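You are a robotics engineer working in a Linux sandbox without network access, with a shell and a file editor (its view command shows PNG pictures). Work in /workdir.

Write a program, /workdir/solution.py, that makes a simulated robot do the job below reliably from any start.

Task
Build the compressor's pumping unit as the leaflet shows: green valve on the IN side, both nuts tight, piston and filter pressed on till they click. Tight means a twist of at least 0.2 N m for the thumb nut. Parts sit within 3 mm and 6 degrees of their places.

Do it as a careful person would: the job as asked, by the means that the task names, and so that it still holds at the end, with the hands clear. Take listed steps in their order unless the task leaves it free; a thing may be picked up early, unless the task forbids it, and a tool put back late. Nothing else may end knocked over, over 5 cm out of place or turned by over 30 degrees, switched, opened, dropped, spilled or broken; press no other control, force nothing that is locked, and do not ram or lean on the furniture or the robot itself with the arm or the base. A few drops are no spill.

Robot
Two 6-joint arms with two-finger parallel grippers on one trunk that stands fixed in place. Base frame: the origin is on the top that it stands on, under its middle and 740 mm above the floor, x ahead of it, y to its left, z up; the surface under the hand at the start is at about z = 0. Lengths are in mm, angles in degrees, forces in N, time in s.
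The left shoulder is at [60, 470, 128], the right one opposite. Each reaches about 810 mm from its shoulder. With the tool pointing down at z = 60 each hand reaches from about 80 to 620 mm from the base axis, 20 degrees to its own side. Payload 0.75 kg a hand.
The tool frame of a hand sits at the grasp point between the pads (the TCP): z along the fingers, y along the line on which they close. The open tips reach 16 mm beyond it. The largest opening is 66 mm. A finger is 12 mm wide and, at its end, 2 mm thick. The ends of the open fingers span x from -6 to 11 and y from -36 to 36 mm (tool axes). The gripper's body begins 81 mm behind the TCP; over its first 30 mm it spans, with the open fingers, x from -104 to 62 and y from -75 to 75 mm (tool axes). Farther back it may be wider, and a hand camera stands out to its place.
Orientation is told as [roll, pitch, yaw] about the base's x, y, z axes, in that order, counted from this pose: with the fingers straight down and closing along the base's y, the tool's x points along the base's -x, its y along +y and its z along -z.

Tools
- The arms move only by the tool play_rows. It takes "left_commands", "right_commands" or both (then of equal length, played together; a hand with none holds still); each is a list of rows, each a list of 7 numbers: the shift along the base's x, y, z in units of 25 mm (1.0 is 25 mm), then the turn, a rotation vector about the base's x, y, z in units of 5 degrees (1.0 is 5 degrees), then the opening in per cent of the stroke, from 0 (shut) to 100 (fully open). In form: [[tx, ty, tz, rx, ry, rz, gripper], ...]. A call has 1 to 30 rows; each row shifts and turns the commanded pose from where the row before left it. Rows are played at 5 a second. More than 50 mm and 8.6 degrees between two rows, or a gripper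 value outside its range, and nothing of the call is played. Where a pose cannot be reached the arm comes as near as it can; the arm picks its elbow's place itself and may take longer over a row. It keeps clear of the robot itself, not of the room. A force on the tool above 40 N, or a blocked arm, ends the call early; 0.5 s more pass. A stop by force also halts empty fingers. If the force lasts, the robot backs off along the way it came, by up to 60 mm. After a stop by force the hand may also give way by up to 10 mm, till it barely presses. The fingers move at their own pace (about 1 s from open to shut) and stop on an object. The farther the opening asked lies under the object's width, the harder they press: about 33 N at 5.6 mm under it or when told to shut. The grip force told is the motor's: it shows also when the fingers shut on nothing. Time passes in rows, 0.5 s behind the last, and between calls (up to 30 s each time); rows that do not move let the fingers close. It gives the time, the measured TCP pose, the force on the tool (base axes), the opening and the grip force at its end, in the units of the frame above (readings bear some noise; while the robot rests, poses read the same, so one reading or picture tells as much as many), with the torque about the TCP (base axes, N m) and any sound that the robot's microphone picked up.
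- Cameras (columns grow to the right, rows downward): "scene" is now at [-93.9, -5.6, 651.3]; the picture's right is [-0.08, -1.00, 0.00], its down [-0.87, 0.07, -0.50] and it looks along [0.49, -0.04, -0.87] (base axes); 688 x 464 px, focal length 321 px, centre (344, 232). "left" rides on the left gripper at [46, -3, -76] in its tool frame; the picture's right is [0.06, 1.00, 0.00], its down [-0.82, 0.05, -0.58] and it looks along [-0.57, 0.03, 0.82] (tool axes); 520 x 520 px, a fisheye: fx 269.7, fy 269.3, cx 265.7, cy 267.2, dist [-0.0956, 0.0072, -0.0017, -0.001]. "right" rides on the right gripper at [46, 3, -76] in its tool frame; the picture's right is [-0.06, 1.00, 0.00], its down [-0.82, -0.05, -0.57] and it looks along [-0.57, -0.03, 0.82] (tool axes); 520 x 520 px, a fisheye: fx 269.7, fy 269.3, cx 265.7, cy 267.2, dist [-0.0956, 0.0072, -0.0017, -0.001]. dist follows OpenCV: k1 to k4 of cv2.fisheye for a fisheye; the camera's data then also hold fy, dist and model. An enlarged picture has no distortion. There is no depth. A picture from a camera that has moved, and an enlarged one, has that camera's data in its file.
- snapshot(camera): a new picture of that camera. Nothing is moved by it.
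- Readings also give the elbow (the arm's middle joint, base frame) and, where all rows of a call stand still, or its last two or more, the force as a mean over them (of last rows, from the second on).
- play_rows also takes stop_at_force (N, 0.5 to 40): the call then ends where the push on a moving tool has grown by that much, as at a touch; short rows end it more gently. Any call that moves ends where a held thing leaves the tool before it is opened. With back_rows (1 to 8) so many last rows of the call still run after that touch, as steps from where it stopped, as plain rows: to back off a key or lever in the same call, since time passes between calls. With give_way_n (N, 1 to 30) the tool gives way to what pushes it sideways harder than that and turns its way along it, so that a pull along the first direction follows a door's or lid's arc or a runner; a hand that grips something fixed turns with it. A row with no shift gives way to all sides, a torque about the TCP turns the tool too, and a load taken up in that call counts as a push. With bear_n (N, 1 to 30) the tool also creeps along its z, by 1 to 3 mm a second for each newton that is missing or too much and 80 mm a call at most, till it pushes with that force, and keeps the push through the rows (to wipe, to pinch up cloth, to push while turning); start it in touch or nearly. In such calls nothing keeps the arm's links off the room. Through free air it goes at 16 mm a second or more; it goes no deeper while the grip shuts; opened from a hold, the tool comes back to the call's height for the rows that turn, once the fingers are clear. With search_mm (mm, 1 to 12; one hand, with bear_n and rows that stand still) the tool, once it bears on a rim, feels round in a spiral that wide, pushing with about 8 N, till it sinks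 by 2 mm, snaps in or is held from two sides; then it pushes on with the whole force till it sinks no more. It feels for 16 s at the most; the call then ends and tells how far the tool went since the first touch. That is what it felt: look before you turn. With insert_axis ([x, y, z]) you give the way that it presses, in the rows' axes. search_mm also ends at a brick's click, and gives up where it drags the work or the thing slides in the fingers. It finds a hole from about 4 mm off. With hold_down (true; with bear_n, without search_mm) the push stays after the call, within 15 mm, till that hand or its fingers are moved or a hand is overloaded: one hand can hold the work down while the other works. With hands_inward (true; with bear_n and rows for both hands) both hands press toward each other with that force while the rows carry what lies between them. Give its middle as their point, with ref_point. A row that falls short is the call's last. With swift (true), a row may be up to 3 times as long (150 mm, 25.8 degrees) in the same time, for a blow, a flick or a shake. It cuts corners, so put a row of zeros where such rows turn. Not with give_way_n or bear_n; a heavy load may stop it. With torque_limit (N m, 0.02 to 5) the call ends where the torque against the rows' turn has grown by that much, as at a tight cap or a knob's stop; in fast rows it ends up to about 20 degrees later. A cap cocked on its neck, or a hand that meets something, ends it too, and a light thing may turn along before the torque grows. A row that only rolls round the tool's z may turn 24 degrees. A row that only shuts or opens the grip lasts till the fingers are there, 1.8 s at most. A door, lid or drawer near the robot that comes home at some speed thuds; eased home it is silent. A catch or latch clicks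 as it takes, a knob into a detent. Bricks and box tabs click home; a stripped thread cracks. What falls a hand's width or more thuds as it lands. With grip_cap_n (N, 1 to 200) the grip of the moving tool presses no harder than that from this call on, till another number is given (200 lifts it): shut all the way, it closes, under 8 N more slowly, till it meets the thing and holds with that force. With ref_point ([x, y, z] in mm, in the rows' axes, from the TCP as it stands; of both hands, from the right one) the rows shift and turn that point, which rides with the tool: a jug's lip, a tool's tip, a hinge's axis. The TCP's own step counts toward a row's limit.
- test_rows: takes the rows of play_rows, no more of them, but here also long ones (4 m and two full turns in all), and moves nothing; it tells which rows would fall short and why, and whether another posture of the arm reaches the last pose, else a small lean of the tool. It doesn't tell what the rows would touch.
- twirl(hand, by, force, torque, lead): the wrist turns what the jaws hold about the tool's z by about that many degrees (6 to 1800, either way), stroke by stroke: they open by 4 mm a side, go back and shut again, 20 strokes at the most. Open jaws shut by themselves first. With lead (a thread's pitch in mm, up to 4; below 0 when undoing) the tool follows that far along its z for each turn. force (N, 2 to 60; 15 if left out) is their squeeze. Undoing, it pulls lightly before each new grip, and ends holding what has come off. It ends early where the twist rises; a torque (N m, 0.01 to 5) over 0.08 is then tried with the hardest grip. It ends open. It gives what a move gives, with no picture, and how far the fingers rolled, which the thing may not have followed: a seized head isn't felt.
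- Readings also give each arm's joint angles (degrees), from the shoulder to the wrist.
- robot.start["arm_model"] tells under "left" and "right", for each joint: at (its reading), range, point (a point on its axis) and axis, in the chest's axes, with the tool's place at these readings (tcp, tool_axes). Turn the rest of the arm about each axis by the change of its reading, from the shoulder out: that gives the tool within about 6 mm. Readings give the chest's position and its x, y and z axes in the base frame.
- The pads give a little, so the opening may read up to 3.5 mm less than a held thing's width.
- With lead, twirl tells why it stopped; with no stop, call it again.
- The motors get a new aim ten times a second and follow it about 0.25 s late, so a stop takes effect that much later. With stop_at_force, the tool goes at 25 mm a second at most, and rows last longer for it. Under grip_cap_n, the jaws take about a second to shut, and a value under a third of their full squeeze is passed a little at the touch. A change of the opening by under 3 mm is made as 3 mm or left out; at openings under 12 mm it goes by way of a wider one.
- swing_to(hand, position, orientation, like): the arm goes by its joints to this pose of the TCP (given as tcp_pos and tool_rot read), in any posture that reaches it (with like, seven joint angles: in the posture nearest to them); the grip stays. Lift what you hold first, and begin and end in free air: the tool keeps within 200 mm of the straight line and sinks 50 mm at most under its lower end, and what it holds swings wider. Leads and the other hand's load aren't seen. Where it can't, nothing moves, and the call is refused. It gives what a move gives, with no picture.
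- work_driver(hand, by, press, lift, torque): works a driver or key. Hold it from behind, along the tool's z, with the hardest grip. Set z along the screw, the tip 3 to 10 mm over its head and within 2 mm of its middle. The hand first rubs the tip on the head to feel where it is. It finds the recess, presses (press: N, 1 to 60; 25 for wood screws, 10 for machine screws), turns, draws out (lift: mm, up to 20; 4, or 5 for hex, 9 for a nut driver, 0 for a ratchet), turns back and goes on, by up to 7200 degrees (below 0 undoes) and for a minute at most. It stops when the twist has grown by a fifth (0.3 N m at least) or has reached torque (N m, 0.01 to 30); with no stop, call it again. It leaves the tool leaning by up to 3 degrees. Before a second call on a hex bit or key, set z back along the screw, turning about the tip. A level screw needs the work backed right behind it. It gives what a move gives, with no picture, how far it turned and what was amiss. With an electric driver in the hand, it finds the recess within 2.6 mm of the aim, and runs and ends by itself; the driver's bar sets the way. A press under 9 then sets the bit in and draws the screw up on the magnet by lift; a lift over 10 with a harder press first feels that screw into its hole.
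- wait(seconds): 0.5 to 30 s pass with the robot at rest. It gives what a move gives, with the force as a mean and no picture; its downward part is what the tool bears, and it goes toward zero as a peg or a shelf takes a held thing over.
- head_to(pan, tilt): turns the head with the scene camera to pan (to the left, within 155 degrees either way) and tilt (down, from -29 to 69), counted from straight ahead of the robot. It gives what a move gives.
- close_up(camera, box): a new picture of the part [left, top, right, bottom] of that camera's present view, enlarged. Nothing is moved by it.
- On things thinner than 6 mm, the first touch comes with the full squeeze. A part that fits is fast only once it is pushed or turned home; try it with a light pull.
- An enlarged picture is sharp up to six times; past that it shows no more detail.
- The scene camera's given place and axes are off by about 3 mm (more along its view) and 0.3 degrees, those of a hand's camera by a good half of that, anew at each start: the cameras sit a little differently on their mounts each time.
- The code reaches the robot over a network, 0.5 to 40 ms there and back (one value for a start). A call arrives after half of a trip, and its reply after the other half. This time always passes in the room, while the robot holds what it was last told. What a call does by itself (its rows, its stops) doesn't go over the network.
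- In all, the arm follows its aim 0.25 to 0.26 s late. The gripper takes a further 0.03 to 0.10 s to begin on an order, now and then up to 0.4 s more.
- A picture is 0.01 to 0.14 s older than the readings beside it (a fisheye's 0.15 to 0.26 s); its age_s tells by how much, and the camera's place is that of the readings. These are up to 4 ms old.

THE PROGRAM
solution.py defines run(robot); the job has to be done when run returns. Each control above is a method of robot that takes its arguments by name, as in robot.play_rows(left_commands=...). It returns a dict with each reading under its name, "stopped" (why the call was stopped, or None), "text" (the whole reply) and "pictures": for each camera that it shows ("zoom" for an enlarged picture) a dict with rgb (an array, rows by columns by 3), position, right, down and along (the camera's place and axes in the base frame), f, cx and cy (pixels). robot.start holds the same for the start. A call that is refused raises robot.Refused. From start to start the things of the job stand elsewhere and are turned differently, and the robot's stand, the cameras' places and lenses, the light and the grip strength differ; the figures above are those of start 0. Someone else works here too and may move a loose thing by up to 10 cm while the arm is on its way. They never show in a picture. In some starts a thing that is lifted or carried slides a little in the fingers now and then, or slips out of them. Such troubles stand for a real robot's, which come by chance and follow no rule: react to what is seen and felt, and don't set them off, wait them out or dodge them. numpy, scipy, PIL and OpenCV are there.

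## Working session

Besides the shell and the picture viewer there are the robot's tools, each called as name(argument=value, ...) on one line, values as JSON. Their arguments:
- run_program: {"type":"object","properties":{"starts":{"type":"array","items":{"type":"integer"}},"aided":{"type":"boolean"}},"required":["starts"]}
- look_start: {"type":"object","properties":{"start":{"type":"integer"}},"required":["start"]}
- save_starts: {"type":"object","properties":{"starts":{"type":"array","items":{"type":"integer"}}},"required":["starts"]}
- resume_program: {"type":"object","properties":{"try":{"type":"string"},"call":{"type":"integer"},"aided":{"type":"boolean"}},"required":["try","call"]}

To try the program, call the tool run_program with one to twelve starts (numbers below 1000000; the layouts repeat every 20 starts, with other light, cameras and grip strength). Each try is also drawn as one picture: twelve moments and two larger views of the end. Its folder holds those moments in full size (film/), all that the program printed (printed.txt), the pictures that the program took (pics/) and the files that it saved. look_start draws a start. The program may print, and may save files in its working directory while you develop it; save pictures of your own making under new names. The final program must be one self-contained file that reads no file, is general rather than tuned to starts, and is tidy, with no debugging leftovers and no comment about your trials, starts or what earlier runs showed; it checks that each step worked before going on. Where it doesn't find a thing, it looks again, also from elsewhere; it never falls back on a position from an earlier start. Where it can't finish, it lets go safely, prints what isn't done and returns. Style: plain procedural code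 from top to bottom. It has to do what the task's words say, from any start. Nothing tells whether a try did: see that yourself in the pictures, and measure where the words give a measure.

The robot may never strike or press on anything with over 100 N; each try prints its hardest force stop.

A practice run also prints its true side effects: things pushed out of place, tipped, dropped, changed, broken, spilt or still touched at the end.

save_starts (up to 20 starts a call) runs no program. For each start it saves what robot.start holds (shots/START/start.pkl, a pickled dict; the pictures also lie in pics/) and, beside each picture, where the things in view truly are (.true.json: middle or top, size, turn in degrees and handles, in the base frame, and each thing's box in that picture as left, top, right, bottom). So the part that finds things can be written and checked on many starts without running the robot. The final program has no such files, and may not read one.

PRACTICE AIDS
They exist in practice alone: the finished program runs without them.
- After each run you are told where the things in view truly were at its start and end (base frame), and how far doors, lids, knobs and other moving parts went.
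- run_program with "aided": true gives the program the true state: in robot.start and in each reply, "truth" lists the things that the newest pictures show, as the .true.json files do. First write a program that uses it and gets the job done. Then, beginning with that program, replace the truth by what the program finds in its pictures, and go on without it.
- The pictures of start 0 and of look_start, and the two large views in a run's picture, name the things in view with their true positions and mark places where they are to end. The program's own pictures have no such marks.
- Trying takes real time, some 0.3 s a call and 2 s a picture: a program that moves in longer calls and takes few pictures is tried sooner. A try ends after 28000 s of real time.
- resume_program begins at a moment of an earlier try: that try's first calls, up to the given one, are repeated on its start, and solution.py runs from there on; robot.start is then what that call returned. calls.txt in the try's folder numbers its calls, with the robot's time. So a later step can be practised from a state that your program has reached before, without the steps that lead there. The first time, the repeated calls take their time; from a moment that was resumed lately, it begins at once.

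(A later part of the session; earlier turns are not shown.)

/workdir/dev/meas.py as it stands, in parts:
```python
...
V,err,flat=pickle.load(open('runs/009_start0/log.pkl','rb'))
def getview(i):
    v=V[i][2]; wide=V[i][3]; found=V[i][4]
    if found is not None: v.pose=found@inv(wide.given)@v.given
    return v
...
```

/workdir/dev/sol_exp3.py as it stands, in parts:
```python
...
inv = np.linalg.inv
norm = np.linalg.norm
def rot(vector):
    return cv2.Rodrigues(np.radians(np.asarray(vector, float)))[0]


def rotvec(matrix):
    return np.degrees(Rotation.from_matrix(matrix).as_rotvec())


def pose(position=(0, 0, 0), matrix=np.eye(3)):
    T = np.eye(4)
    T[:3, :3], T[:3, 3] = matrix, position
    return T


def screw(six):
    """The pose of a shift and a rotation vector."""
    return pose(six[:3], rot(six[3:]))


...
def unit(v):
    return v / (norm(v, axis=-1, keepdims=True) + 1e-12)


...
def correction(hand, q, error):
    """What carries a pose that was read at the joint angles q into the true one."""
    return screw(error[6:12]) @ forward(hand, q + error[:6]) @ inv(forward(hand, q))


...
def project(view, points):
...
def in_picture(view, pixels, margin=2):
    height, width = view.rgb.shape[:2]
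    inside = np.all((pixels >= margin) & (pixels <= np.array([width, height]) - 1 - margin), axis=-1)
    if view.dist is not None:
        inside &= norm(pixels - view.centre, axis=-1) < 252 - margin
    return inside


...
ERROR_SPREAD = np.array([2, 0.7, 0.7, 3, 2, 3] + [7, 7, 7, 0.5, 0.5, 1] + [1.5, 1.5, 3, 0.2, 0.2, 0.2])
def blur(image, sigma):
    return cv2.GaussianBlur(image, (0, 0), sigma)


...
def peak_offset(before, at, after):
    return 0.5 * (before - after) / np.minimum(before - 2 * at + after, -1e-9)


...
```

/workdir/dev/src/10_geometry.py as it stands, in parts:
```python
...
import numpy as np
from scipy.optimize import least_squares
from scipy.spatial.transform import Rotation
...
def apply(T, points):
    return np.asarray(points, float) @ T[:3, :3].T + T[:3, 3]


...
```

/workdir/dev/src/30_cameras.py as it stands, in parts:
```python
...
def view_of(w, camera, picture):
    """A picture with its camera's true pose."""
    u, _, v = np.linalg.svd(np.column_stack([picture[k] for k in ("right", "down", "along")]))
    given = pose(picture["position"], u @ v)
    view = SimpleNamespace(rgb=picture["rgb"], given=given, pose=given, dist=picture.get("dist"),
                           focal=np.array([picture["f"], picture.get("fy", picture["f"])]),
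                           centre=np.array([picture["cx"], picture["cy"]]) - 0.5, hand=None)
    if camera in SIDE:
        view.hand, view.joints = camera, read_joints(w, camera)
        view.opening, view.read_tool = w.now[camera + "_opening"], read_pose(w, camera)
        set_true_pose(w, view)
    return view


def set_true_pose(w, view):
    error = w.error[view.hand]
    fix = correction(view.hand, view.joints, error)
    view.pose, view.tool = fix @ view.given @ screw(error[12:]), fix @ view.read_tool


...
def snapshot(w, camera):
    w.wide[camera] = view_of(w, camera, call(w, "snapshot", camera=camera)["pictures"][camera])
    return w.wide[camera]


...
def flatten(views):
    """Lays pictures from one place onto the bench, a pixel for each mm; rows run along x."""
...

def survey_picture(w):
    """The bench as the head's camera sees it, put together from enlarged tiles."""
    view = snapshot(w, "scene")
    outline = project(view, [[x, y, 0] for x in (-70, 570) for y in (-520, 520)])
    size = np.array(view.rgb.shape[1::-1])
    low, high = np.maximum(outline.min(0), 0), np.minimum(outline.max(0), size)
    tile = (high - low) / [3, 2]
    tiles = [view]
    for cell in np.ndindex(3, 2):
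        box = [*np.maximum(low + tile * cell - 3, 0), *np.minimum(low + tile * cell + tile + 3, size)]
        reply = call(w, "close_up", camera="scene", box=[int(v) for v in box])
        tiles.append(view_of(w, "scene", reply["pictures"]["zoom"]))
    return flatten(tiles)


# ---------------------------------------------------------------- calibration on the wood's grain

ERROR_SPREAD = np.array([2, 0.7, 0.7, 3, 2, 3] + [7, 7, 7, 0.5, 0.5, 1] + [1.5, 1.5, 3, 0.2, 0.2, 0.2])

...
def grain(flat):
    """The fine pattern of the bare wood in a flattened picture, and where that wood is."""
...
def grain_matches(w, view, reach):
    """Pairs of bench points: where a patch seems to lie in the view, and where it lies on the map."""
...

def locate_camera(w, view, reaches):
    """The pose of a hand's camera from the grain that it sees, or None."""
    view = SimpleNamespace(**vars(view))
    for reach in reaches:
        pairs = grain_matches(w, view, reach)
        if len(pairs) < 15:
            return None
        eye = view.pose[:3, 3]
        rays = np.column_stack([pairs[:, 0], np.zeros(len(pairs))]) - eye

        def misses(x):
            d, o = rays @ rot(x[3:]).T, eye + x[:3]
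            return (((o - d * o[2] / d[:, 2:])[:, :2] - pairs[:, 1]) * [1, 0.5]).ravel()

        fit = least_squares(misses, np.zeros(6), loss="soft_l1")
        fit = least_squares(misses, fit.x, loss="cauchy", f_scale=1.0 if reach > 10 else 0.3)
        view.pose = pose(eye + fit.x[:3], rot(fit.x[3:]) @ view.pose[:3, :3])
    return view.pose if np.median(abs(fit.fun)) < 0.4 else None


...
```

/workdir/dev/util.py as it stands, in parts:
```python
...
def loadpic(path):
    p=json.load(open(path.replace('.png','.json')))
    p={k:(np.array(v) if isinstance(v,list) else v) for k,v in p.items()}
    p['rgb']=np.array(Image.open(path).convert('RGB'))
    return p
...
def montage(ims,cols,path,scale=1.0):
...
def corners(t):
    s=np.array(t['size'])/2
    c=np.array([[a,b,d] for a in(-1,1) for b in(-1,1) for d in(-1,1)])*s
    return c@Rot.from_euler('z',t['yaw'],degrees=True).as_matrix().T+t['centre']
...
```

```bash
cd /workdir; cat > dev/fitkin2.py <<'E'
import sys; sys.path.insert(0,'/workdir/dev')
from util import *
from sol_exp3 import *
np.set_printoptions(precision=2,suppress=True,linewidth=200)
def bench(eye,rays,x):
    d,o=rays@rot(x[3:]).T,eye+x[:3]; return (o-d*o[2]/d[:,2:])[:,:2].ravel()
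def jac(eye,P): return np.array([(bench(eye,P-eye,e*1e-3)-P[:,:2].ravel())/1e-3 for e in np.eye(6)]).T
for d in sys.argv[1:]:
    D=pickle.load(open(d+'/loc.pkl','rb')); se=np.array(json.load(open(d+'/pics/000_scene.json'))['position'])
    S=[]
    for h,r,Tt,Tn,n,e,T0,T,f in D:
        eye=T[:3,3]; g=np.array([[a,b,0] for a in np.linspace(-1,1,7) for b in np.linspace(-1,1,7)])*eye[2]*.7+[eye[0],eye[1],0]
        g=g[(g[:,0]>-50)&(g[:,0]<520)&(((g-eye)@T[:3,1])<0.0*norm(g-eye,axis=1))]
        A=np.linalg.lstsq(jac(eye,g),jac(se,g),rcond=None)[0]
        S.append((h,np.delete(r[h+'_joint angles'],2),T0,T,A))
    def res(x,mode):
        o=[]
        for h,q,T0,T,A in S:
            E=x[:18] if h=='left' else x[18:36]; dq=E.copy()
            if mode: 
                dq[1]+=x[42]*np.sin(np.radians(q[1]+11))+x[43]*np.sin(np.radians(q[1]+q[2])); dq[2]+=x[44]*np.sin(np.radians(q[1]+q[2])); dq[4]+=x[45]*np.sin(np.radians(q[1]+q[2]+q[4]))
            U=correction(h,q,dq)@T0@screw(E[12:]); s=A@x[36:42]
            o+=list((U[:3,3]-T[:3,3]-s[:3])/.3)+list((rotvec(U[:3,:3]@T[:3,:3].T)-s[3:])/.06)
        return np.r_[o,x[:18]/ERROR_SPREAD,x[18:36]/ERROR_SPREAD,x[36:39]/3,x[39:42]/.3,x[42:]]
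    for mode in (0,1):
        s=least_squares(res,np.zeros(46),args=(mode,),max_nfev=8); R=s.fun[:6*len(S)].reshape(-1,6)*[.3,.3,.3,.06,.06,.06]
        print(d,mode,'rms',R.std(0),'scene',s.x[36:42],'flex',s.x[42:])
        if mode==0: print('  ',s.x[:18],'\n  ',s.x[18:36])
E
python3 dev/fitkin2.py runs/006_start0 runs/006_start3 runs/006_start8 | sed 's/  */ /g'
```

```text
runs/006_start0 0 rms [0.28 0.4 0.3 0.08 0.06 0.04] scene [ 1.19 1.44 3.35 -0.01 -0.16 0.04] flex [0. 0. 0. 0.]
 [ 1.01 -0.19 0.21 -2.89 -0.96 -0.51 -3.34 -5.53 -1.86 0.08 0.03 0.19 1.85 0.04 -1.3 -0.07 0.04 0. ] 
 [ 1.33 0.19 0.1 -3.22 -1.59 -0.19 -3.15 -2.33 -1.85 -0.28 -0.19 -0.24 -1.77 1.26 3.06 -0.2 0.02 0.04]
runs/006_start0 1 rms [0.27 0.39 0.28 0.07 0.06 0.04] scene [ 1.25 1.39 3.69 0. -0.12 0.05] flex [ 0.1 -0.22 0.37 -0.22]
runs/006_start3 0 rms [0.28 0.25 0.23 0.05 0.06 0.04] scene [ 0.52 0.77 -2.89 0.05 -0.03 0.02] flex [0. 0. 0. 0.]
 [ 0.89 -0.29 0.01 -2.72 -0.15 -0.95 -1.56 -3.12 -2.37 0.14 0.1 -0.03 0.76 -0.08 0.17 0.05 0.16 0.1 ] 
 [ 0.68 0.31 -0.32 -1.83 -0.23 -0.44 -1.25 -1.09 -1.6 -0.1 -0.17 -0.06 -0.29 0.51 -0.48 -0.05 0.08 0.05]
runs/006_start3 1 rms [0.28 0.26 0.23 0.05 0.06 0.03] scene [ 0.53 0.77 -2.83 0.05 -0.02 0.02] flex [ 0.02 0.07 0.01 -0.05]
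runs/006_start8 0 rms [0.37 0.35 0.3 0.06 0.06 0.05] scene [ 0.14 -0.48 -3.28 -0.18 -0.05 -0.01] flex [0. 0. 0. 0.]
 [-0.05 0.38 0.07 -0.74 0.36 2.32 1.28 0.14 -0.23 0.08 -0.49 -0.2 0.65 0.25 -3.24 -0.23 0.08 0.03] 
 [ 1.39 0.46 -0.1 -4.13 -1.12 4.22 -2.04 2.46 -3.38 -0.18 -0.65 0.05 0.23 -1.01 4.66 -0.12 0.15 0.13]
runs/006_start8 1 rms [0.37 0.34 0.29 0.06 0.06 0.05] scene [ 0.14 -0.5 -3.17 -0.18 -0.04 -0.01] flex [ 0.03 0.24 -0.66 -0.04]
```

```bash
cd /workdir; cat > /tmp/t.py <<'E'
import sys; sys.path.insert(0,'/workdir/dev')
from meas import *
ims=[]
for i in (0,2):
    im=V[i][2].rgb; g=(255*(im/255.)**0.45).astype(np.uint8); ims.append(g)
for f in ('089_left','093_left'):
    im=np.array(Image.open(f'runs/003_start0/pics/{f}.png').convert('RGB')); ims.append((255*(im/255.)**0.45).astype(np.uint8))
montage(ims,2,'/tmp/a.png')
for i in (0,1,2,3,20,21,22,23):
    v=V[i][2]; L=v.rgb.astype(float).mean(-1)
    big=cv2.resize(L,None,fx=4,fy=4,interpolation=cv2.INTER_CUBIC)
    m=(big<0.5*(np.median(L[150:215])*0.85+25)).astype(np.uint8); m[:800]=0; m=cv2.morphologyEx(m,cv2.MORPH_OPEN,np.ones((5,5)))
    print(i,v.opening,v.centre,end=' ')
    for c in cv2.findContours(m,cv2.RETR_EXTERNAL,cv2.CHAIN_APPROX_NONE)[0]:
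        if cv2.contourArea(c)>1e5:
            p=cv2.approxPolyDP(c,8,True)[:,0]/4; print(np.round(p[np.argsort(p[:,1])[:4]]).astype(int).tolist(),end=' ')
    print()
E
python3 /tmp/t.py
```

```text
0 66.1 [270.2 332.1] [[430, 234], [458, 236], [460, 238], [450, 238]] [[88, 214], [96, 215], [0, 233], [104, 262]] 
1 40.0 [270.2 332.1] [[365, 231], [375, 232], [471, 266], [475, 266]] [[163, 219], [151, 219], [0, 260], [167, 264]] 
2 20.0 [270.2 332.1] [[315, 228], [325, 229], [310, 273], [520, 313]] [[214, 222], [204, 222], [215, 269], [0, 288]] 
3 5.9 [270.2 332.1] [[280, 226], [288, 226], [276, 268], [267, 306]] [[242, 223], [250, 224], [249, 269], [0, 312]] 
20 66.1 [253.4 349.1] [[439, 220], [520, 232], [94, 242], [431, 266]] 
21 40.0 [253.4 349.1] [[371, 224], [154, 238], [161, 239], [520, 254]] 
22 20.0 [253.4 349.1] [[320, 227], [316, 228], [207, 234], [212, 235]] 
23 5.9 [253.4 349.1] [[284, 229], [280, 230], [242, 232], [248, 233]] 
```

View /tmp/a.png

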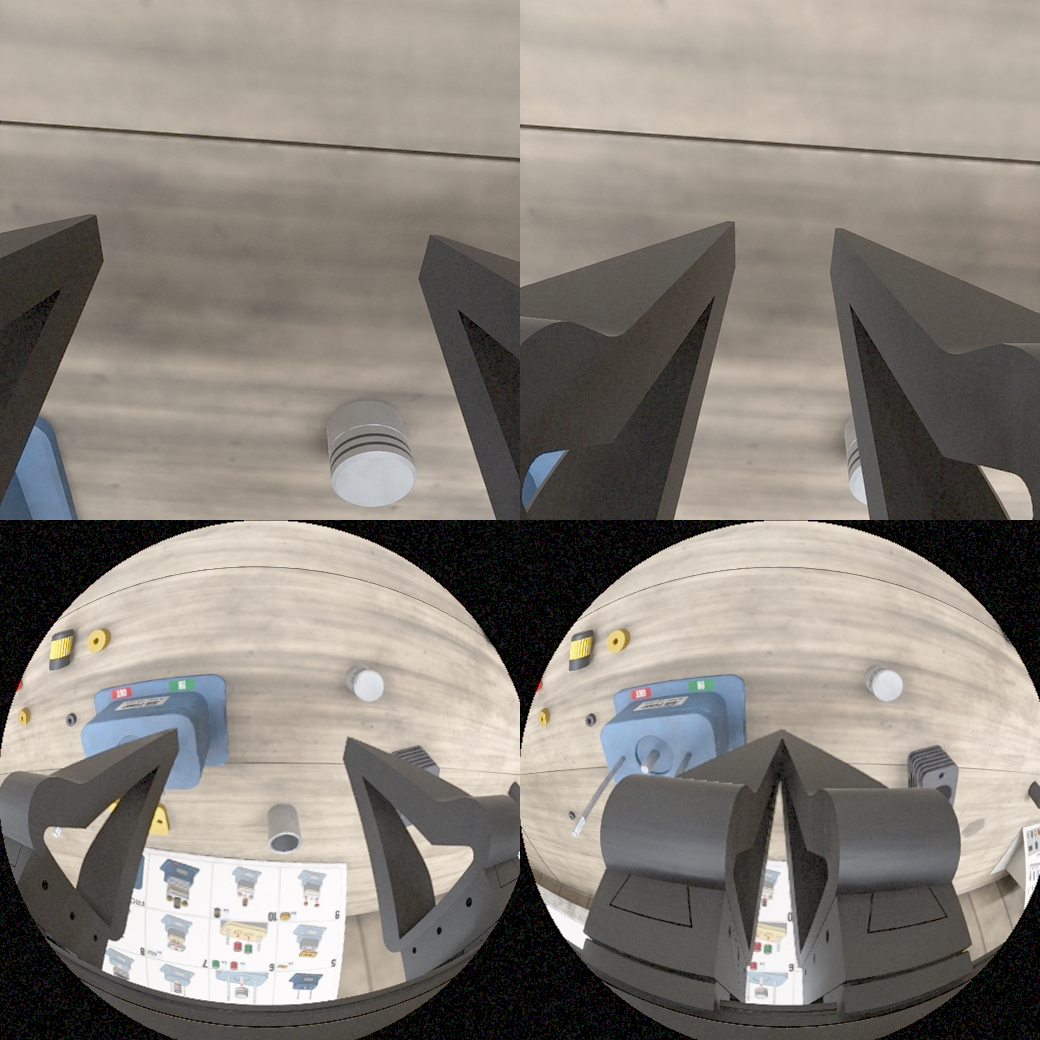

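```bash
cd /workdir; cat > /tmp/t.py <<'E'
import sys; sys.path.insert(0,'/workdir/dev')
from meas import *
def tv(i):
    v=V[i][2]; u=SimpleNamespace(**vars(v)); u.pose=inv(v.read_tool)@v.given@screw(err[v.hand][12:]); return u
def tri(obs):
    f=lambda x:np.concatenate([project(v,[x[0],s*(o/2+x[1]),x[2]])-px for v,o,s,px in obs])
    r=least_squares(f,[0,0,0.]); return r.x,np.abs(r.fun).max().round(1)
a,b,c=tv(0),tv(2),tv(1); print(a.pose[:3,3],err['left'][12:],tv(20).pose[:3,3],err['right'][12:])
print('inner near',tri([(a,66.1,-1,(96.5,215)),(b,20,-1,(214.5,222)),(a,66.1,1,(430,234)),(b,20,1,(315,228))]))
print('inner far',tri([(a,66.1,-1,(104,262)),(b,20,-1,(215,269)),(a,66.1,1,(418.5,279)),(b,20,1,(310,273))]))
print('outer near',tri([(a,66.1,-1,(88,214)),(b,20,-1,(204,222)),(b,20,1,(325,229))]))
print('hollow apex',tri([(a,66.1,-1,(60,289)),(b,20,-1,(194,297)),(a,66.1,1,(458,309)),(b,20,1,(330,303))]))
r=tv(22);r0=tv(20)
print('R inner near',tri([(r0,66.1,-1,(94,242)),(r,20,-1,(212,235)),(r0,66.1,1,(433,221)),(r,20,1,(316,228))]))
def fe(f):
    p=loadpic(f'runs/003_start0/pics/{f}.png'); return SimpleNamespace(pose=a.pose,dist=p['dist'],focal=np.array([p['f'],p['fy']]),centre=np.array([p['cx'],p['cy']])-.5)
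o,s=fe('089_left'),fe('093_left')
print('notch',tri([(b,20,-1,(103,337)),(b,20,1,(438,354)),(s,0,-1,(232,273)),(s,0,1,(296,277)),(o,66.1,1,(437,291))]))
print('knuckle',tri([(s,0,-1,(205,340)),(s,0,1,(312,347)),(o,66.1,-1,(28,305)),(o,66.1,1,(490,335))]))
print('hollow base',tri([(o,66.1,-1,(103,403)),(o,66.1,1,(398,416)),(s,0,-1,(232,432)),(s,0,1,(280,434))]))
print('knuckle outer',tri([(s,0,-1,(83,320)),(s,0,1,(441,330))]))
# edges as planes
def edge(obs,P):
    def f(x):
        o=[]
        for v,op,sg,px in obs:
            X=np.array([P,P+30*np.array([x[0],x[1],-1])]); X[:,1]=sg*(op/2+X[:,1]); u=project(v,X); d=unit(u[1]-u[0]); e=np.subtract(px,u[0]); o.append(d[0]*e[1]-d[1]*e[0])
        return o
    r=least_squares(f,[0,0.]); return r.x,np.abs(r.fun).max().round(1)
P=tri([(a,66.1,-1,(104,262)),(b,20,-1,(215,269)),(a,66.1,1,(418.5,279)),(b,20,1,(310,273))])[0]
print('back edge',edge([(a,66.1,-1,(0,470)),(b,20,-1,(159,519)),(a,66.1,1,(496,519)),(b,20,1,(346,519))],P))
P=tri([(a,66.1,-1,(88,214)),(b,20,-1,(204,222)),(b,20,1,(325,229))])[0]
print('outer front edge',edge([(a,66.1,-1,(0,233)),(b,20,-1,(0,288)),(c,40,-1,(0,260)),(b,20,1,(520,313))],P))
E
python3 /tmp/t.py
```

```text
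[ 46.74  -1.32 -74.52] [ 1.75 -0.86  0.66  0.09 -0.08 -0.08] [ 44.09   1.43 -75.58] [-1.66  2.24  2.15 -0.08 -0.12 -0.06]
inner near (array([ 7.77,  0.07, 18.46]), np.float64(3.2))
inner far (array([-2.54,  0.07, 18.52]), np.float64(2.5))
outer near (array([ 7.23,  2.24, 19.46]), np.float64(3.2))
hollow apex (array([1.21, 2.1 , 0.62]), np.float64(3.1))
R inner near (array([ 7.66,  0.36, 16.58]), np.float64(4.8))
notch (array([ 18.8 ,   5.75, -37.15]), np.float64(8.0))
knuckle (array([ 23.33,   6.03, -56.19]), np.float64(6.4))
hollow base (array([-13.  ,   5.47, -54.59]), np.float64(4.5))
knuckle outer (array([ 28.72,  19.35, -59.68]), np.float64(2.8))
back edge (array([-0.24,  0.06]), np.float64(8.3))
outer front edge (array([0.22, 0.37]), np.float64(1.2))
```

```bash
cd /workdir; python3 - <<'E'
import re
s=open('dev/src/30_cameras.py').read()
a=s.index('def locate_camera'); 
s=s[:a]+'''def bench_points(eye, points, nudge):
    """Where the rays from an eye to points on the bench land after a nudge of its pose."""
    rays, origin = (points - eye) @ rot(nudge[3:]).T, eye + nudge[:3]
    return (origin - rays * origin[2] / rays[:, 2:])[:, :2]


def nudged(T, nudge):
    return pose(T[:3, 3] + nudge[:3], rot(nudge[3:]) @ T[:3, :3])


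def locate_camera(w, view, reaches):
    """A sighting: a hand camera's pose by the grain, and how it hangs on the head camera's. Or None."""
    moved = SimpleNamespace(**vars(view))
    for reach in reaches:
        pairs = grain_matches(w, moved, reach)
        if len(pairs) < 15:
            return None
        eye, points = moved.pose[:3, 3], np.column_stack([pairs[:, 0], np.zeros(len(pairs))])

        def misses(nudge):
            return ((bench_points(eye, points, nudge) - pairs[:, 1]) * [1, 0.5]).ravel()

        fit = least_squares(misses, np.zeros(6), loss="soft_l1")
        fit = least_squares(misses, fit.x, loss="cauchy", f_scale=1.0 if reach > 10 else 0.3)
        moved.pose = nudged(moved.pose, fit.x)
    if np.median(abs(fit.fun)) > 0.4:
        return None
    own, head = (np.column_stack([(bench_points(e, points, 0.01 * k) - points[:, :2]).ravel() for k in np.eye(6)])
                 for e in (eye, w.wide["scene"].pose[:3, 3]))
    return SimpleNamespace(view=view, found=moved.pose, by_head=np.linalg.lstsq(own, head)[0])


def error_misses(w, hand, error, head_nudge=np.zeros(6), newest=1.0):
    """How badly a set of errors explains an arm's sightings, in standard deviations."""
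    out = [error / ERROR_SPREAD]
    for sighting in w.sightings[hand]:
        T = correction(hand, sighting.view.joints, error) @ sighting.view.given @ screw(error[12:])
        miss = np.r_[T[:3, 3] - sighting.found[:3, 3], rotvec(T[:3, :3] @ sighting.found[:3, :3].T)]
        weight = newest if sighting is w.sightings[hand][-1] else 1.0
        out.append(weight * (miss - sighting.by_head @ head_nudge) / np.repeat([0.35, 0.08], 3))
    if hand in w.mount:
        out.append((error[12:15] - w.mount[hand]) / 0.02)
    return np.concatenate(out)


def sight(w, hand):
    """Takes a wide picture, improves the arm's calibration by it, and returns it."""
    view = snapshot(w, hand)
    sighting = locate_camera(w, view, (36, 6, 3) if len(w.sightings[hand]) < 4 else (8, 3))
    if sighting:
        w.sightings[hand].append(sighting)
        w.error[hand] = least_squares(lambda error: error_misses(w, hand, error, newest=2.0), w.error[hand],
                                      loss="soft_l1", f_scale=3, max_nfev=8).x
        set_true_pose(w, view)
    return view


def fit_head_camera(w, tiles):
    """Fits the head camera's own error together with both arms', and redraws the map."""
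    def misses(x):
        return np.r_[error_misses(w, "left", x[:18], x[36:]), error_misses(w, "right", x[18:36], x[36:]),
                     x[36:] / np.repeat([3.0, 0.3], 3)]

    x = least_squares(misses, np.r_[w.error["left"], w.error["right"], np.zeros(6)], loss="soft_l1",
                      f_scale=3, max_nfev=10).x
    w.error.update(left=x[:18], right=x[18:36], scene=x[36:])
    for sighting in w.sightings["left"] + w.sightings["right"]:
        sighting.found = nudged(sighting.found, sighting.by_head @ x[36:])
    for tile in tiles:
        tile.pose = nudged(tile.given, x[36:])
    w.grain = grain(flatten(tiles))


'''
s=s.replace('''        set_true_pose(w, view)
    return view


def set_true''','''        set_true_pose(w, view)
    else:
        view.pose = nudged(given, w.error["scene"])
    return view


def set_true''')
s=s.replace('''def survey_picture(w):
    """The bench as the head's camera sees it, put together from enlarged tiles."""''','''def bench_tiles(w):
    """The head camera's whole view and enlarged tiles that cover the bench."""''').replace('    return flatten(tiles)\n\n\n# ---','    return tiles\n\n\n# ---')
s=s.replace('[7, 7, 7, 0.5, 0.5, 1]','[4, 4, 4, 0.4, 0.4, 0.5]')
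open('dev/src/30_cameras.py','w').write(s)
E
cat > /tmp/t.py <<'E'
import sys; sys.path.insert(0,'/workdir/dev')
from meas import *
# undo the map's scale error of this start
def gv(i):
    v=getview(i); v.pose=v.pose.copy(); v.pose[:3,3]*=1.005; return v
def rect(v,c,z,yaw,hx,hy,s=6):
    a,b=np.meshgrid(np.arange(-hx*s,hx*s+1)/s,np.arange(-hy*s,hy*s+1)/s)
    X=np.stack([a,-b,0*a],-1)@rot([0,0,yaw]).T+[c[0],c[1],z]; u=project(v,X).astype(np.float32)
    im=cv2.remap(v.rgb,u,None,cv2.INTER_CUBIC); im=(255*(im/255.)**0.6).astype(np.uint8)
    for k in range(-hx//10*10+10,hx,10): im[:8,(k+hx)*s]=[255,0,0]; im[hy*s-2:hy*s+3,(k+hx)*s]=[255,0,0]
    for k in range(-hy//10*10+10,hy,10): im[(k+hy)*s,:8]=[255,0,0]; im[(k+hy)*s,hx*s-2:hx*s+3]=[255,0,0]
    return im
def pt(obs):
    r=least_squares(lambda x:np.concatenate([project(v,x)-p for v,p in obs]),[330,30,60.]); return r.x,abs(r.fun).max().round(1)
v15,v17,v19=gv(15),gv(17),gv(19); k=1/0.52
o=lambda x,y,c,r:((x-c*270+.5)*k-.5,(y-r*270+.5)*k-.5)
print('rod',pt([(v15,o(663,76,2,0)),(v17,o(1174.5,131,4,0)),(v19,o(409,403,1,1))]))
print('studA',pt([(v15,o(555,106,2,0)),(v17,o(1135,232,4,0)),(v19,o(440,521,1,1))]))
print('studB',pt([(v15,o(759.5,116.5,2,0)),(v17,o(1191.5,76,4,0)),(v19,o(341,425,1,1))]))
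print('recess',pt([(v15,o(663,67,2,0)),(v17,o(1178,122,4,0)),(v19,o(412,388,1,1))]))
montage([rect(gv(9),(378.6,319.3),46,18,52,32),rect(gv(29),(198.5,-338.5),24,-13,52,32),rect(gv(15),(445,-33),10,-94,52,32),rect(gv(17),(324,24),60,-90,75,50,4)],2,'/tmp/a.png')
E
python3 /tmp/t.py
```

```text
rod (array([313.95,  24.35,  84.96]), np.float64(0.9))
studA (array([314.62,  -9.95, 159.03]), np.float64(2.6))
studB (array([314.27,  58.51, 160.85]), np.float64(3.5))
recess (array([313.02,  24.13,  58.39]), np.float64(2.8))
```

View /tmp/a.png

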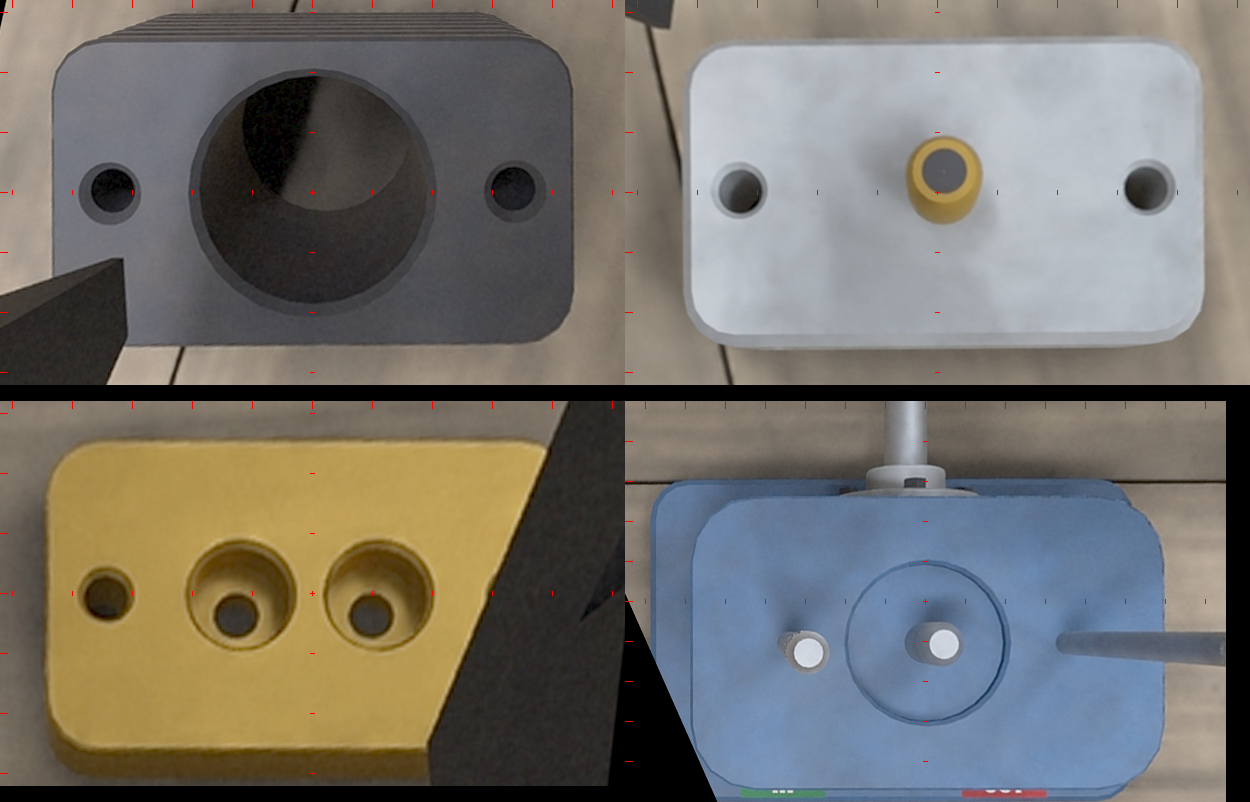

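```bash
cd /workdir/dev
cat > src/40_shapes.py <<'E'
# ---------------------------------------------------------------- shapes
# A part's frame stands at the middle of its foot, z up, x along its length. A shape has
# solids (convex, as planes), rims (edges that show in pictures) and round walls.

STUD_X, STUD_TOP, DECK, ROD_TOP, POCKET_X = 34.0, 162.0, 60.0, 86.0, 11.5
BLOCK = (36.0, 18.0)


def contour(radius, z, x=0.0, straight=(0.0, 0.0), corners=48):
    """A closed polygon: a circle, or a rectangle with round corners."""
    a = (np.arange(corners + 1) + 0.5) * 2 * np.pi / corners
    ring = np.column_stack([np.cos(a), np.sin(a)])
    return np.column_stack([radius * ring + np.sign(ring) * straight + [x, 0], np.full(len(a), z)])


def trace(polygon, count=None):
    """Evenly spaced points along a polygon, each followed by its direction."""
    along = np.r_[0, np.cumsum(norm(np.diff(polygon, axis=0), axis=1))]
    count = count or int(np.clip(along[-1] / 1.5, 16, 90))
    marks = (np.arange(count) + 0.5) / count * along[-1]
    before, at, after = (np.column_stack([np.interp(marks + d, along, c) for c in np.transpose(polygon)])
                         for d in (-0.3, 0, 0.3))
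    return np.hstack([at, unit(after - before)])


def rim(radius, z, x=0.0, straight=(0.0, 0.0)):
    return trace(contour(radius, z, x, straight))


def pair(radius, z, x=STUD_X):
    return np.vstack([rim(radius, z, -x), rim(radius, z, x)])


def hull(points):
    """The planes of a convex solid, as rows of outward normal and offset."""
    return np.unique(ConvexHull(points).equations.round(5), axis=0)


def prism(radius, low, high, x=0.0, straight=(0.0, 0.0)):
    return hull(np.vstack([contour(radius, z, x, straight, 20) for z in (low, high)]))


def shape(height, width, solids, rims, walls=(), length=None):
    return SimpleNamespace(height=height, width=width, length=length or width, solids=solids,
                           rims=np.vstack(rims), walls=walls, round=length is None)


def cylinder(radius, height, rims):
    return shape(height, 2 * radius, [prism(radius, 0, height)], rims + [rim(radius, 0.8)],
                 [(radius, 1, height - 1.5, 0)])


def block(height, rims, solids=(), walls=()):
    return shape(height, 52.0, [prism(8, 0, height, straight=BLOCK), *solids],
                 rims + [rim(8, 0.6, straight=BLOCK)], walls, length=88.0)


VALVE = cylinder(8, 20, [rim(2, 20), rim(5.5, 20), rim(7, 20), rim(8, 19)])
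SHAPES = {
    "crankcase": shape(DECK, 100.0,
                       [prism(8, 0, 8, straight=(67, 42)), prism(14, 0, DECK, straight=(46, 24)),
                        prism(5, 50, ROD_TOP), prism(3, 50, STUD_TOP, -STUD_X), prism(3, 50, STUD_TOP, STUD_X),
                        hull([[x, y, z] for x in (-15, 15) for y in (30, 70) for z in (18, 50)])],
                       [rim(13, DECK, straight=(46, 24)), rim(20.6, DECK), rim(3.6, ROD_TOP), pair(2.0, STUD_TOP),
                        rim(7.5, 7, straight=(67, 42))],
                       [(5, DECK, ROD_TOP - 3, 0), (3, DECK, STUD_TOP - 2, -STUD_X), (3, DECK, STUD_TOP - 2, STUD_X)],
                       length=150.0),
    "piston": cylinder(15.5, 28, [rim(14.3, 28), rim(15.5, 26.8)]),
    "liner": cylinder(19, 50, [rim(16, 48.8), rim(17.1, 50), rim(18, 50), rim(19, 49)]),
    "finned cylinder": block(46, [rim(7.5, 46, straight=BLOCK), rim(20.8, 46), rim(19.5, 44.7), pair(5.1, 46),
                                  pair(3.6, 44.5)]),
    "valve plate": block(10, [rim(7.4, 10, straight=BLOCK), pair(9.2, 10, POCKET_X), pair(4.6, 10)]),
    "green valve": VALVE,
    "red valve": VALVE,
    "head": block(24, [rim(6.5, 24, straight=BLOCK), rim(8, 22.5, straight=BLOCK), pair(4.8, 24), pair(3.6, 22.8),
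                       rim(3.7, 36), rim(4.6, 36), rim(6, 24.1)], [prism(6, 20, 36)], [(6, 24, 34, 0)]),
    "spacer": cylinder(8, 8, [rim(4.55, 8), rim(7.4, 8), rim(8, 7.4)]),
    "nut": cylinder(13, 13, [rim(3.3, 12), rim(4.4, 13), rim(12.4, 13), rim(13, 12.4)]),
    "filter": cylinder(15.5, 44, [rim(13.5, 44), rim(15.5, 42), rim(15.2, 14), rim(15.2, 36)]),
}

# A finger's cross-sections in the tool's frame: z, x from and to, and y from and to beyond the opening.
FINGER = [(16.0, -2.6, 7.7, 0.0, 2.2), (-38.0, -15.5, 19.5, 5.5, 22.0), (-81.0, -26.0, 31.0, 6.0, 24.0)]


def finger_corners(section, opening, side):
    z, *span = section
    return [[x, side * (opening / 2 + y), z] for x in span[:2] for y in span[2:]]


def finger_solids(opening):
    return [hull(finger_corners(a, opening, side) + finger_corners(b, opening, side))
            for side in (-1, 1) for a, b in zip(FINGER, FINGER[1:])]


def placed_solids(solids, T):
    return [planes @ inv(T) for planes in solids]


def depth_inside(points, solids):
    """How deep each point lies in the solids; below zero it is outside by about that much."""
    if not solids:
        return np.full(len(points), -1e3)
    return np.max([-(points @ planes[:, :3].T + planes[:, 3]).max(1) for planes in solids], axis=0)


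def hidden(points, eye, solids, grow):
    """Which points the solids, grown by so much, hide from the eye."""
    out = np.zeros(len(points), bool)
    for planes in solids:
        here = points @ planes[:, :3].T + planes[:, 3] - grow
        there = planes[:, :3] @ eye + planes[:, 3] - grow
        t = here / (here - there + 1e-12)
        enter = np.where(here > 0, np.where(there > 0, 2.0, t), 0.0).max(1)
        leave = np.where((here <= 0) & (there > 0), t, 1.0).min(1)
        out |= (leave - enter) * norm(eye - points, axis=1) > (3.0 if grow < 0 else 0.0)
    return out


E
sed -i 's/^from scipy.optimize import least_squares/from scipy.ndimage import gaussian_filter1d\nfrom scipy.optimize import least_squares\nfrom scipy.spatial import ConvexHull/' src/10_geometry.py
cat > src/50_edges.py <<'E'
# ---------------------------------------------------------------- fitting shapes to a picture's edges


def visible_edges(view, things, blockers=()):
    """Points and directions of the edges of (shape, pose) pairs that the view shows."""
    eye, edges, solids = view.pose[:3, 3], [], []
    for part, T in things:
        lines, local_eye = [part.rims], apply(inv(T), eye)
        for radius, low, high, x in part.walls:
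            dx, dy = local_eye[:2] - [x, 0]
            spread = np.arccos(min(1.0, radius / np.hypot(dx, dy)))
            for a in np.arctan2(dy, dx) + np.array([-spread, spread]) if spread > 0.8 else []:
                ends = np.array([[x + radius * np.cos(a), radius * np.sin(a), z] for z in (low, high)])
                lines.append(trace(ends, int(np.clip((high - low) / 3, 3, 25))))
        lines = np.vstack(lines)
        edges.append(np.hstack([apply(T, lines[:, :3]), lines[:, 3:] @ T[:3, :3].T]))
        solids += placed_solids(part.solids, T)
    edges = np.vstack(edges)
    blockers = list(blockers) + (placed_solids(finger_solids(view.opening), view.tool) if view.hand else [])
    points = edges[:, :3]
    clear = ~hidden(points, eye, solids, -0.4) & ~hidden(points, eye, blockers, 1.0)
    return edges[clear & in_picture(view, project(view, points), 6)]


def edge_profiles(view, edges, frame, reach):
    """Edge strength across each edge, by half pixels, and how a screw in the frame moves the edge."""
    if not hasattr(view, "smooth"):
        image = view.rgb.astype(np.float32)
        view.smooth, view.level = blur(image, 0.9), blur(image.mean(2), 3) + 15
    points = edges[:, :3]
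    pixels = project(view, points)
    along = unit(project(view, points + 0.1 * edges[:, 3:]) - pixels)
    across = along[:, ::-1] * [1, -1]
    slope = np.column_stack([
        ((project(view, apply(frame @ screw(0.05 * k) @ inv(frame), points)) - pixels) * across).sum(1) / 0.05
        for k in np.eye(6)])
    offsets = np.arange(-2 * reach - 1, 2 * reach + 2) / 2
    grid = (pixels[:, None] + offsets[:, None] * across[:, None]).astype(np.float32)
    colour = np.mean([cv2.remap(view.smooth, grid + np.float32(d * along[:, None]), None, cv2.INTER_LINEAR,
                                borderMode=cv2.BORDER_REPLICATE) for d in (-1.5, 0, 1.5)], axis=0)
    level = cv2.remap(view.level, grid, None, cv2.INTER_LINEAR, borderMode=cv2.BORDER_REPLICATE)
    return norm(colour[:, 2:] - colour[:, :-2], axis=2) / level[:, 1:-1], slope


def edge_peaks(strength):
    """The strength, from 0 to 1, of the local peaks in each profile, and where they lie in pixels."""
    before, at, after = strength[:, :-2], strength[:, 1:-1], strength[:, 2:]
    peak = np.where((at > before) & (at >= after), np.clip((at - 0.025) / 0.1, 0, 1) ** 0.5, 0)
    middle = at.shape[1] // 2
    return peak, (np.arange(at.shape[1]) - middle + np.clip(peak_offset(before, at, after), -1, 1)) / 2


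def fit_edges(view, edges, frame, spread):
    """Moves the edges by a screw in the frame, of about this spread, till they lie on the picture's.

    Returns the motion and the share of the edges that the picture confirms."""
    if len(edges) < 20:
        return np.eye(4), 0.0
    spread, x = np.asarray(spread, float) + 1e-6, np.zeros(6)
    scale = np.median(norm(project(view, edges[:, :3] + view.pose[:3, 0]) - project(view, edges[:, :3]), axis=1))
    rows, random = np.arange(len(edges)), np.random.default_rng(0)

    def measure(reach):
        T = frame @ screw(x) @ inv(frame)
        moved = np.hstack([apply(T, edges[:, :3]), edges[:, 3:] @ T[:3, :3].T])
        strength, slope = edge_profiles(view, moved, frame, reach)
        return *edge_peaks(strength), slope

    widest = np.percentile(norm(measure(2)[2] * spread, axis=1), 90)
    for share, softness in ((1.3, 0.3), (0.5, 0.22), (0.2, 0.15)):
        peak, _, slope = measure(int(np.clip(3 * share * widest, 6, 90)))
        sigma = 2 * max(softness * scale, 0.12 * share * widest, 0.8)
        field = np.minimum(gaussian_filter1d(peak, sigma, mode="constant") * sigma * 2.5, 1.0)
        trials = np.vstack([np.zeros(6), random.normal(size=(2500, 6)) * spread * share])
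        index = np.rint(2 * trials @ slope.T).astype(int) + field.shape[1] // 2
        score = field[rows, np.clip(index, 0, field.shape[1] - 1)].mean(1)
        x = x + trials[np.argmax(score - 0.004 * (((x + trials) / spread) ** 2).sum(1))]
    for gate in np.maximum(np.array([0.5, 0.35, 0.25, 0.2, 0.2]) * scale, [2.0, 1.5, 1.2, 1.0, 1.0]):
        peak, where, slope = measure(int(3 * gate) + 2)
        pull = peak * np.exp(-0.5 * (where / gate) ** 2)
        best = pull.argmax(1)
        weight, miss = pull[rows, best], where[rows, best]
        normal = slope.T * weight / (2 * gate) ** 2
        x = x + np.linalg.solve(normal @ slope + np.diag(spread ** -2), normal @ miss - x / spread ** 2)
    return frame @ screw(x) @ inv(frame), float(np.mean(weight > 0.25))


E
cat > /workdir/dev/lib.py <<'E'
import glob as _g
for _f in sorted(_g.glob('/workdir/dev/src/[1-9]*.py')): exec(compile(open(_f).read(),_f,'exec'))
import pickle,glob,sys,json,os
from util import montage,loadpic
np.set_printoptions(precision=2,suppress=True,linewidth=170)
def draw(view,edges,T=np.eye(4),col=(255,0,255),im=None,gamma=0.65):
    if im is None: im=np.ascontiguousarray((255*(view.rgb/255.)**gamma).astype(np.uint8))
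    for p in project(view,apply(T,edges[:,:3])): cv2.circle(im,(int(p[0]*16),int(p[1]*16)),14,col,-1,cv2.LINE_AA,4)
    return im
E
cat > /tmp/t.py <<'E'
import sys; sys.path.insert(0,'/workdir/dev')
from lib import *
import time
V,err,flat=pickle.load(open('runs/009_start0/log.pkl','rb'))
def gv(i):
    v=V[i][2]; wide=V[i][3]; found=V[i][4]; D=v.tool; P=v.pose
    v.pose=found@inv(wide.given)@v.given; v.pose[:3,3]*=1.005; v.tool=v.pose@inv(P)@D; return v
lie=rot([0,0,-14])@rot([0,-90,0])
J=[('liner',(5,6,7),pose([439.5,161,0])),('finned cylinder',(8,9,10),pose([378.6,319.3,0],rot([0,0,18]))),('piston',(11,12,13),pose([262,229,0])),
 ('crankcase',(15,17,19),pose([314,24,0],rot([0,0,-90]))),('green valve',(25,26,27),pose([110,-81,0])),('head',(28,29,30),pose([199.5,-338.5,0],rot([0,0,-13]))),
 ('nut',(31,32,33),pose([266,-207,0])),('spacer',(37,38,39),pose([292,-97,0])),('filter',(34,35,36),pose(np.array([197,-88,15.5])-22*lie[:,2],lie))]
ims=[]
for n,ids,T in J:
    for i in ids:
        v=gv(i); t=time.time(); e=visible_edges(v,[(SHAPES[n],T)]); D,q=fit_edges(v,e,pose(T[:3,3]),[2,2,.8,.2,.2,2 if not SHAPES[n].round or n=='filter' else 0])
        U=D@T; print(n,i,U[:3,3],rotvec(D[:3,:3]),'q %.2f'%q,len(e),'%.2fs'%(time.time()-t))
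        if i==ids[-1] or n=='crankcase' and i==15: ims.append(draw(v,e,D))
montage([ims[k] for k in (0,1,3,4,6,9)],3,'/tmp/a.png',0.9)
E
cd /workdir; python3 /tmp/t.py
```

```text
liner 5 [439.71 161.17  -0.33] [-0.02  0.05  0.  ] q 0.92 347 0.07s
liner 6 [439.39 160.83  -0.79] [-0.13  0.1   0.  ] q 0.91 327 0.05s
liner 7 [439.09 160.33  -0.9 ] [-0.01  0.01  0.  ] q 0.99 309 0.04s
finned cylinder 8 [378.76 319.11  -0.72] [ 0.04 -0.02  0.17] q 0.98 332 0.04s
finned cylinder 9 [378.69 318.8   -0.86] [-0.13  0.01  0.29] q 0.99 352 0.04s
finned cylinder 10 [377.93 318.41  -1.04] [0.02 0.04 0.23] q 0.97 373 0.05s
piston 11 [262.11 228.57  -0.09] [-0.04  0.06 -0.  ] q 0.94 161 0.03s
piston 12 [262.16 228.71   0.03] [-0.02  0.03  0.  ] q 0.98 149 0.03s
piston 13 [262.   228.2   -0.46] [ 0.03  0.01 -0.  ] q 0.90 142 0.03s
crankcase 15 [314.28  24.16   0.21] [-0.05 -0.14  0.19] q 0.80 330 0.04s
crankcase 17 [313.43  23.22  -0.07] [-0.05  0.16  0.02] q 0.82 387 0.05s
crankcase 19 [312.32  22.71   1.  ] [-0.09 -0.1   1.6 ] q 0.77 364 0.04s
green valve 25 [109.94 -81.19   0.28] [-0.01  0.01 -0.  ] q 0.98 128 0.02s
green valve 26 [109.96 -81.15   0.26] [-0.01  0.01  0.  ] q 0.97 128 0.02s
green valve 27 [109.98 -81.1    0.24] [ 0.04  0.01 -0.  ] q 0.95 130 0.03s
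head 28 [ 199.96 -338.15   -0.33] [-0.03 -0.09  0.42] q 0.90 308 0.03s
head 29 [ 199.59 -338.16   -0.5 ] [-0.13  0.    0.44] q 0.73 334 0.04s
head 30 [ 199.3  -338.4    -0.32] [-0.11 -0.08  0.51] q 0.78 352 0.04s
nut 31 [ 266.38 -206.93    0.56] [-0.01  0.    0.  ] q 1.00 165 0.03s
nut 32 [ 266.21 -207.32    0.3 ] [-0.01 -0.    0.  ] q 0.95 148 0.03s
nut 33 [ 266.4  -207.11    0.16] [-0.03 -0.03  0.  ] q 0.98 160 0.03s
spacer 37 [291.86 -96.9    0.42] [ 0.    0.01 -0.  ] q 1.00 109 0.02s
spacer 38 [291.7  -97.43   0.09] [-0.01 -0.01 -0.  ] q 0.96 111 0.02s
spacer 39 [291.58 -97.5    0.1 ] [-0.01 -0.01 -0.  ] q 1.00 108 0.02s
filter 34 [218.13 -93.63  15.09] [ 0.05  0.19 -0.13] q 0.68 222 0.04s
filter 35 [218.42 -93.04  15.13] [ 0.    0.01 -0.06] q 0.63 187 0.03s
filter 36 [218.06 -94.4   14.96] [ 0.03  0.12 -0.84] q 0.67 213 0.03s
```

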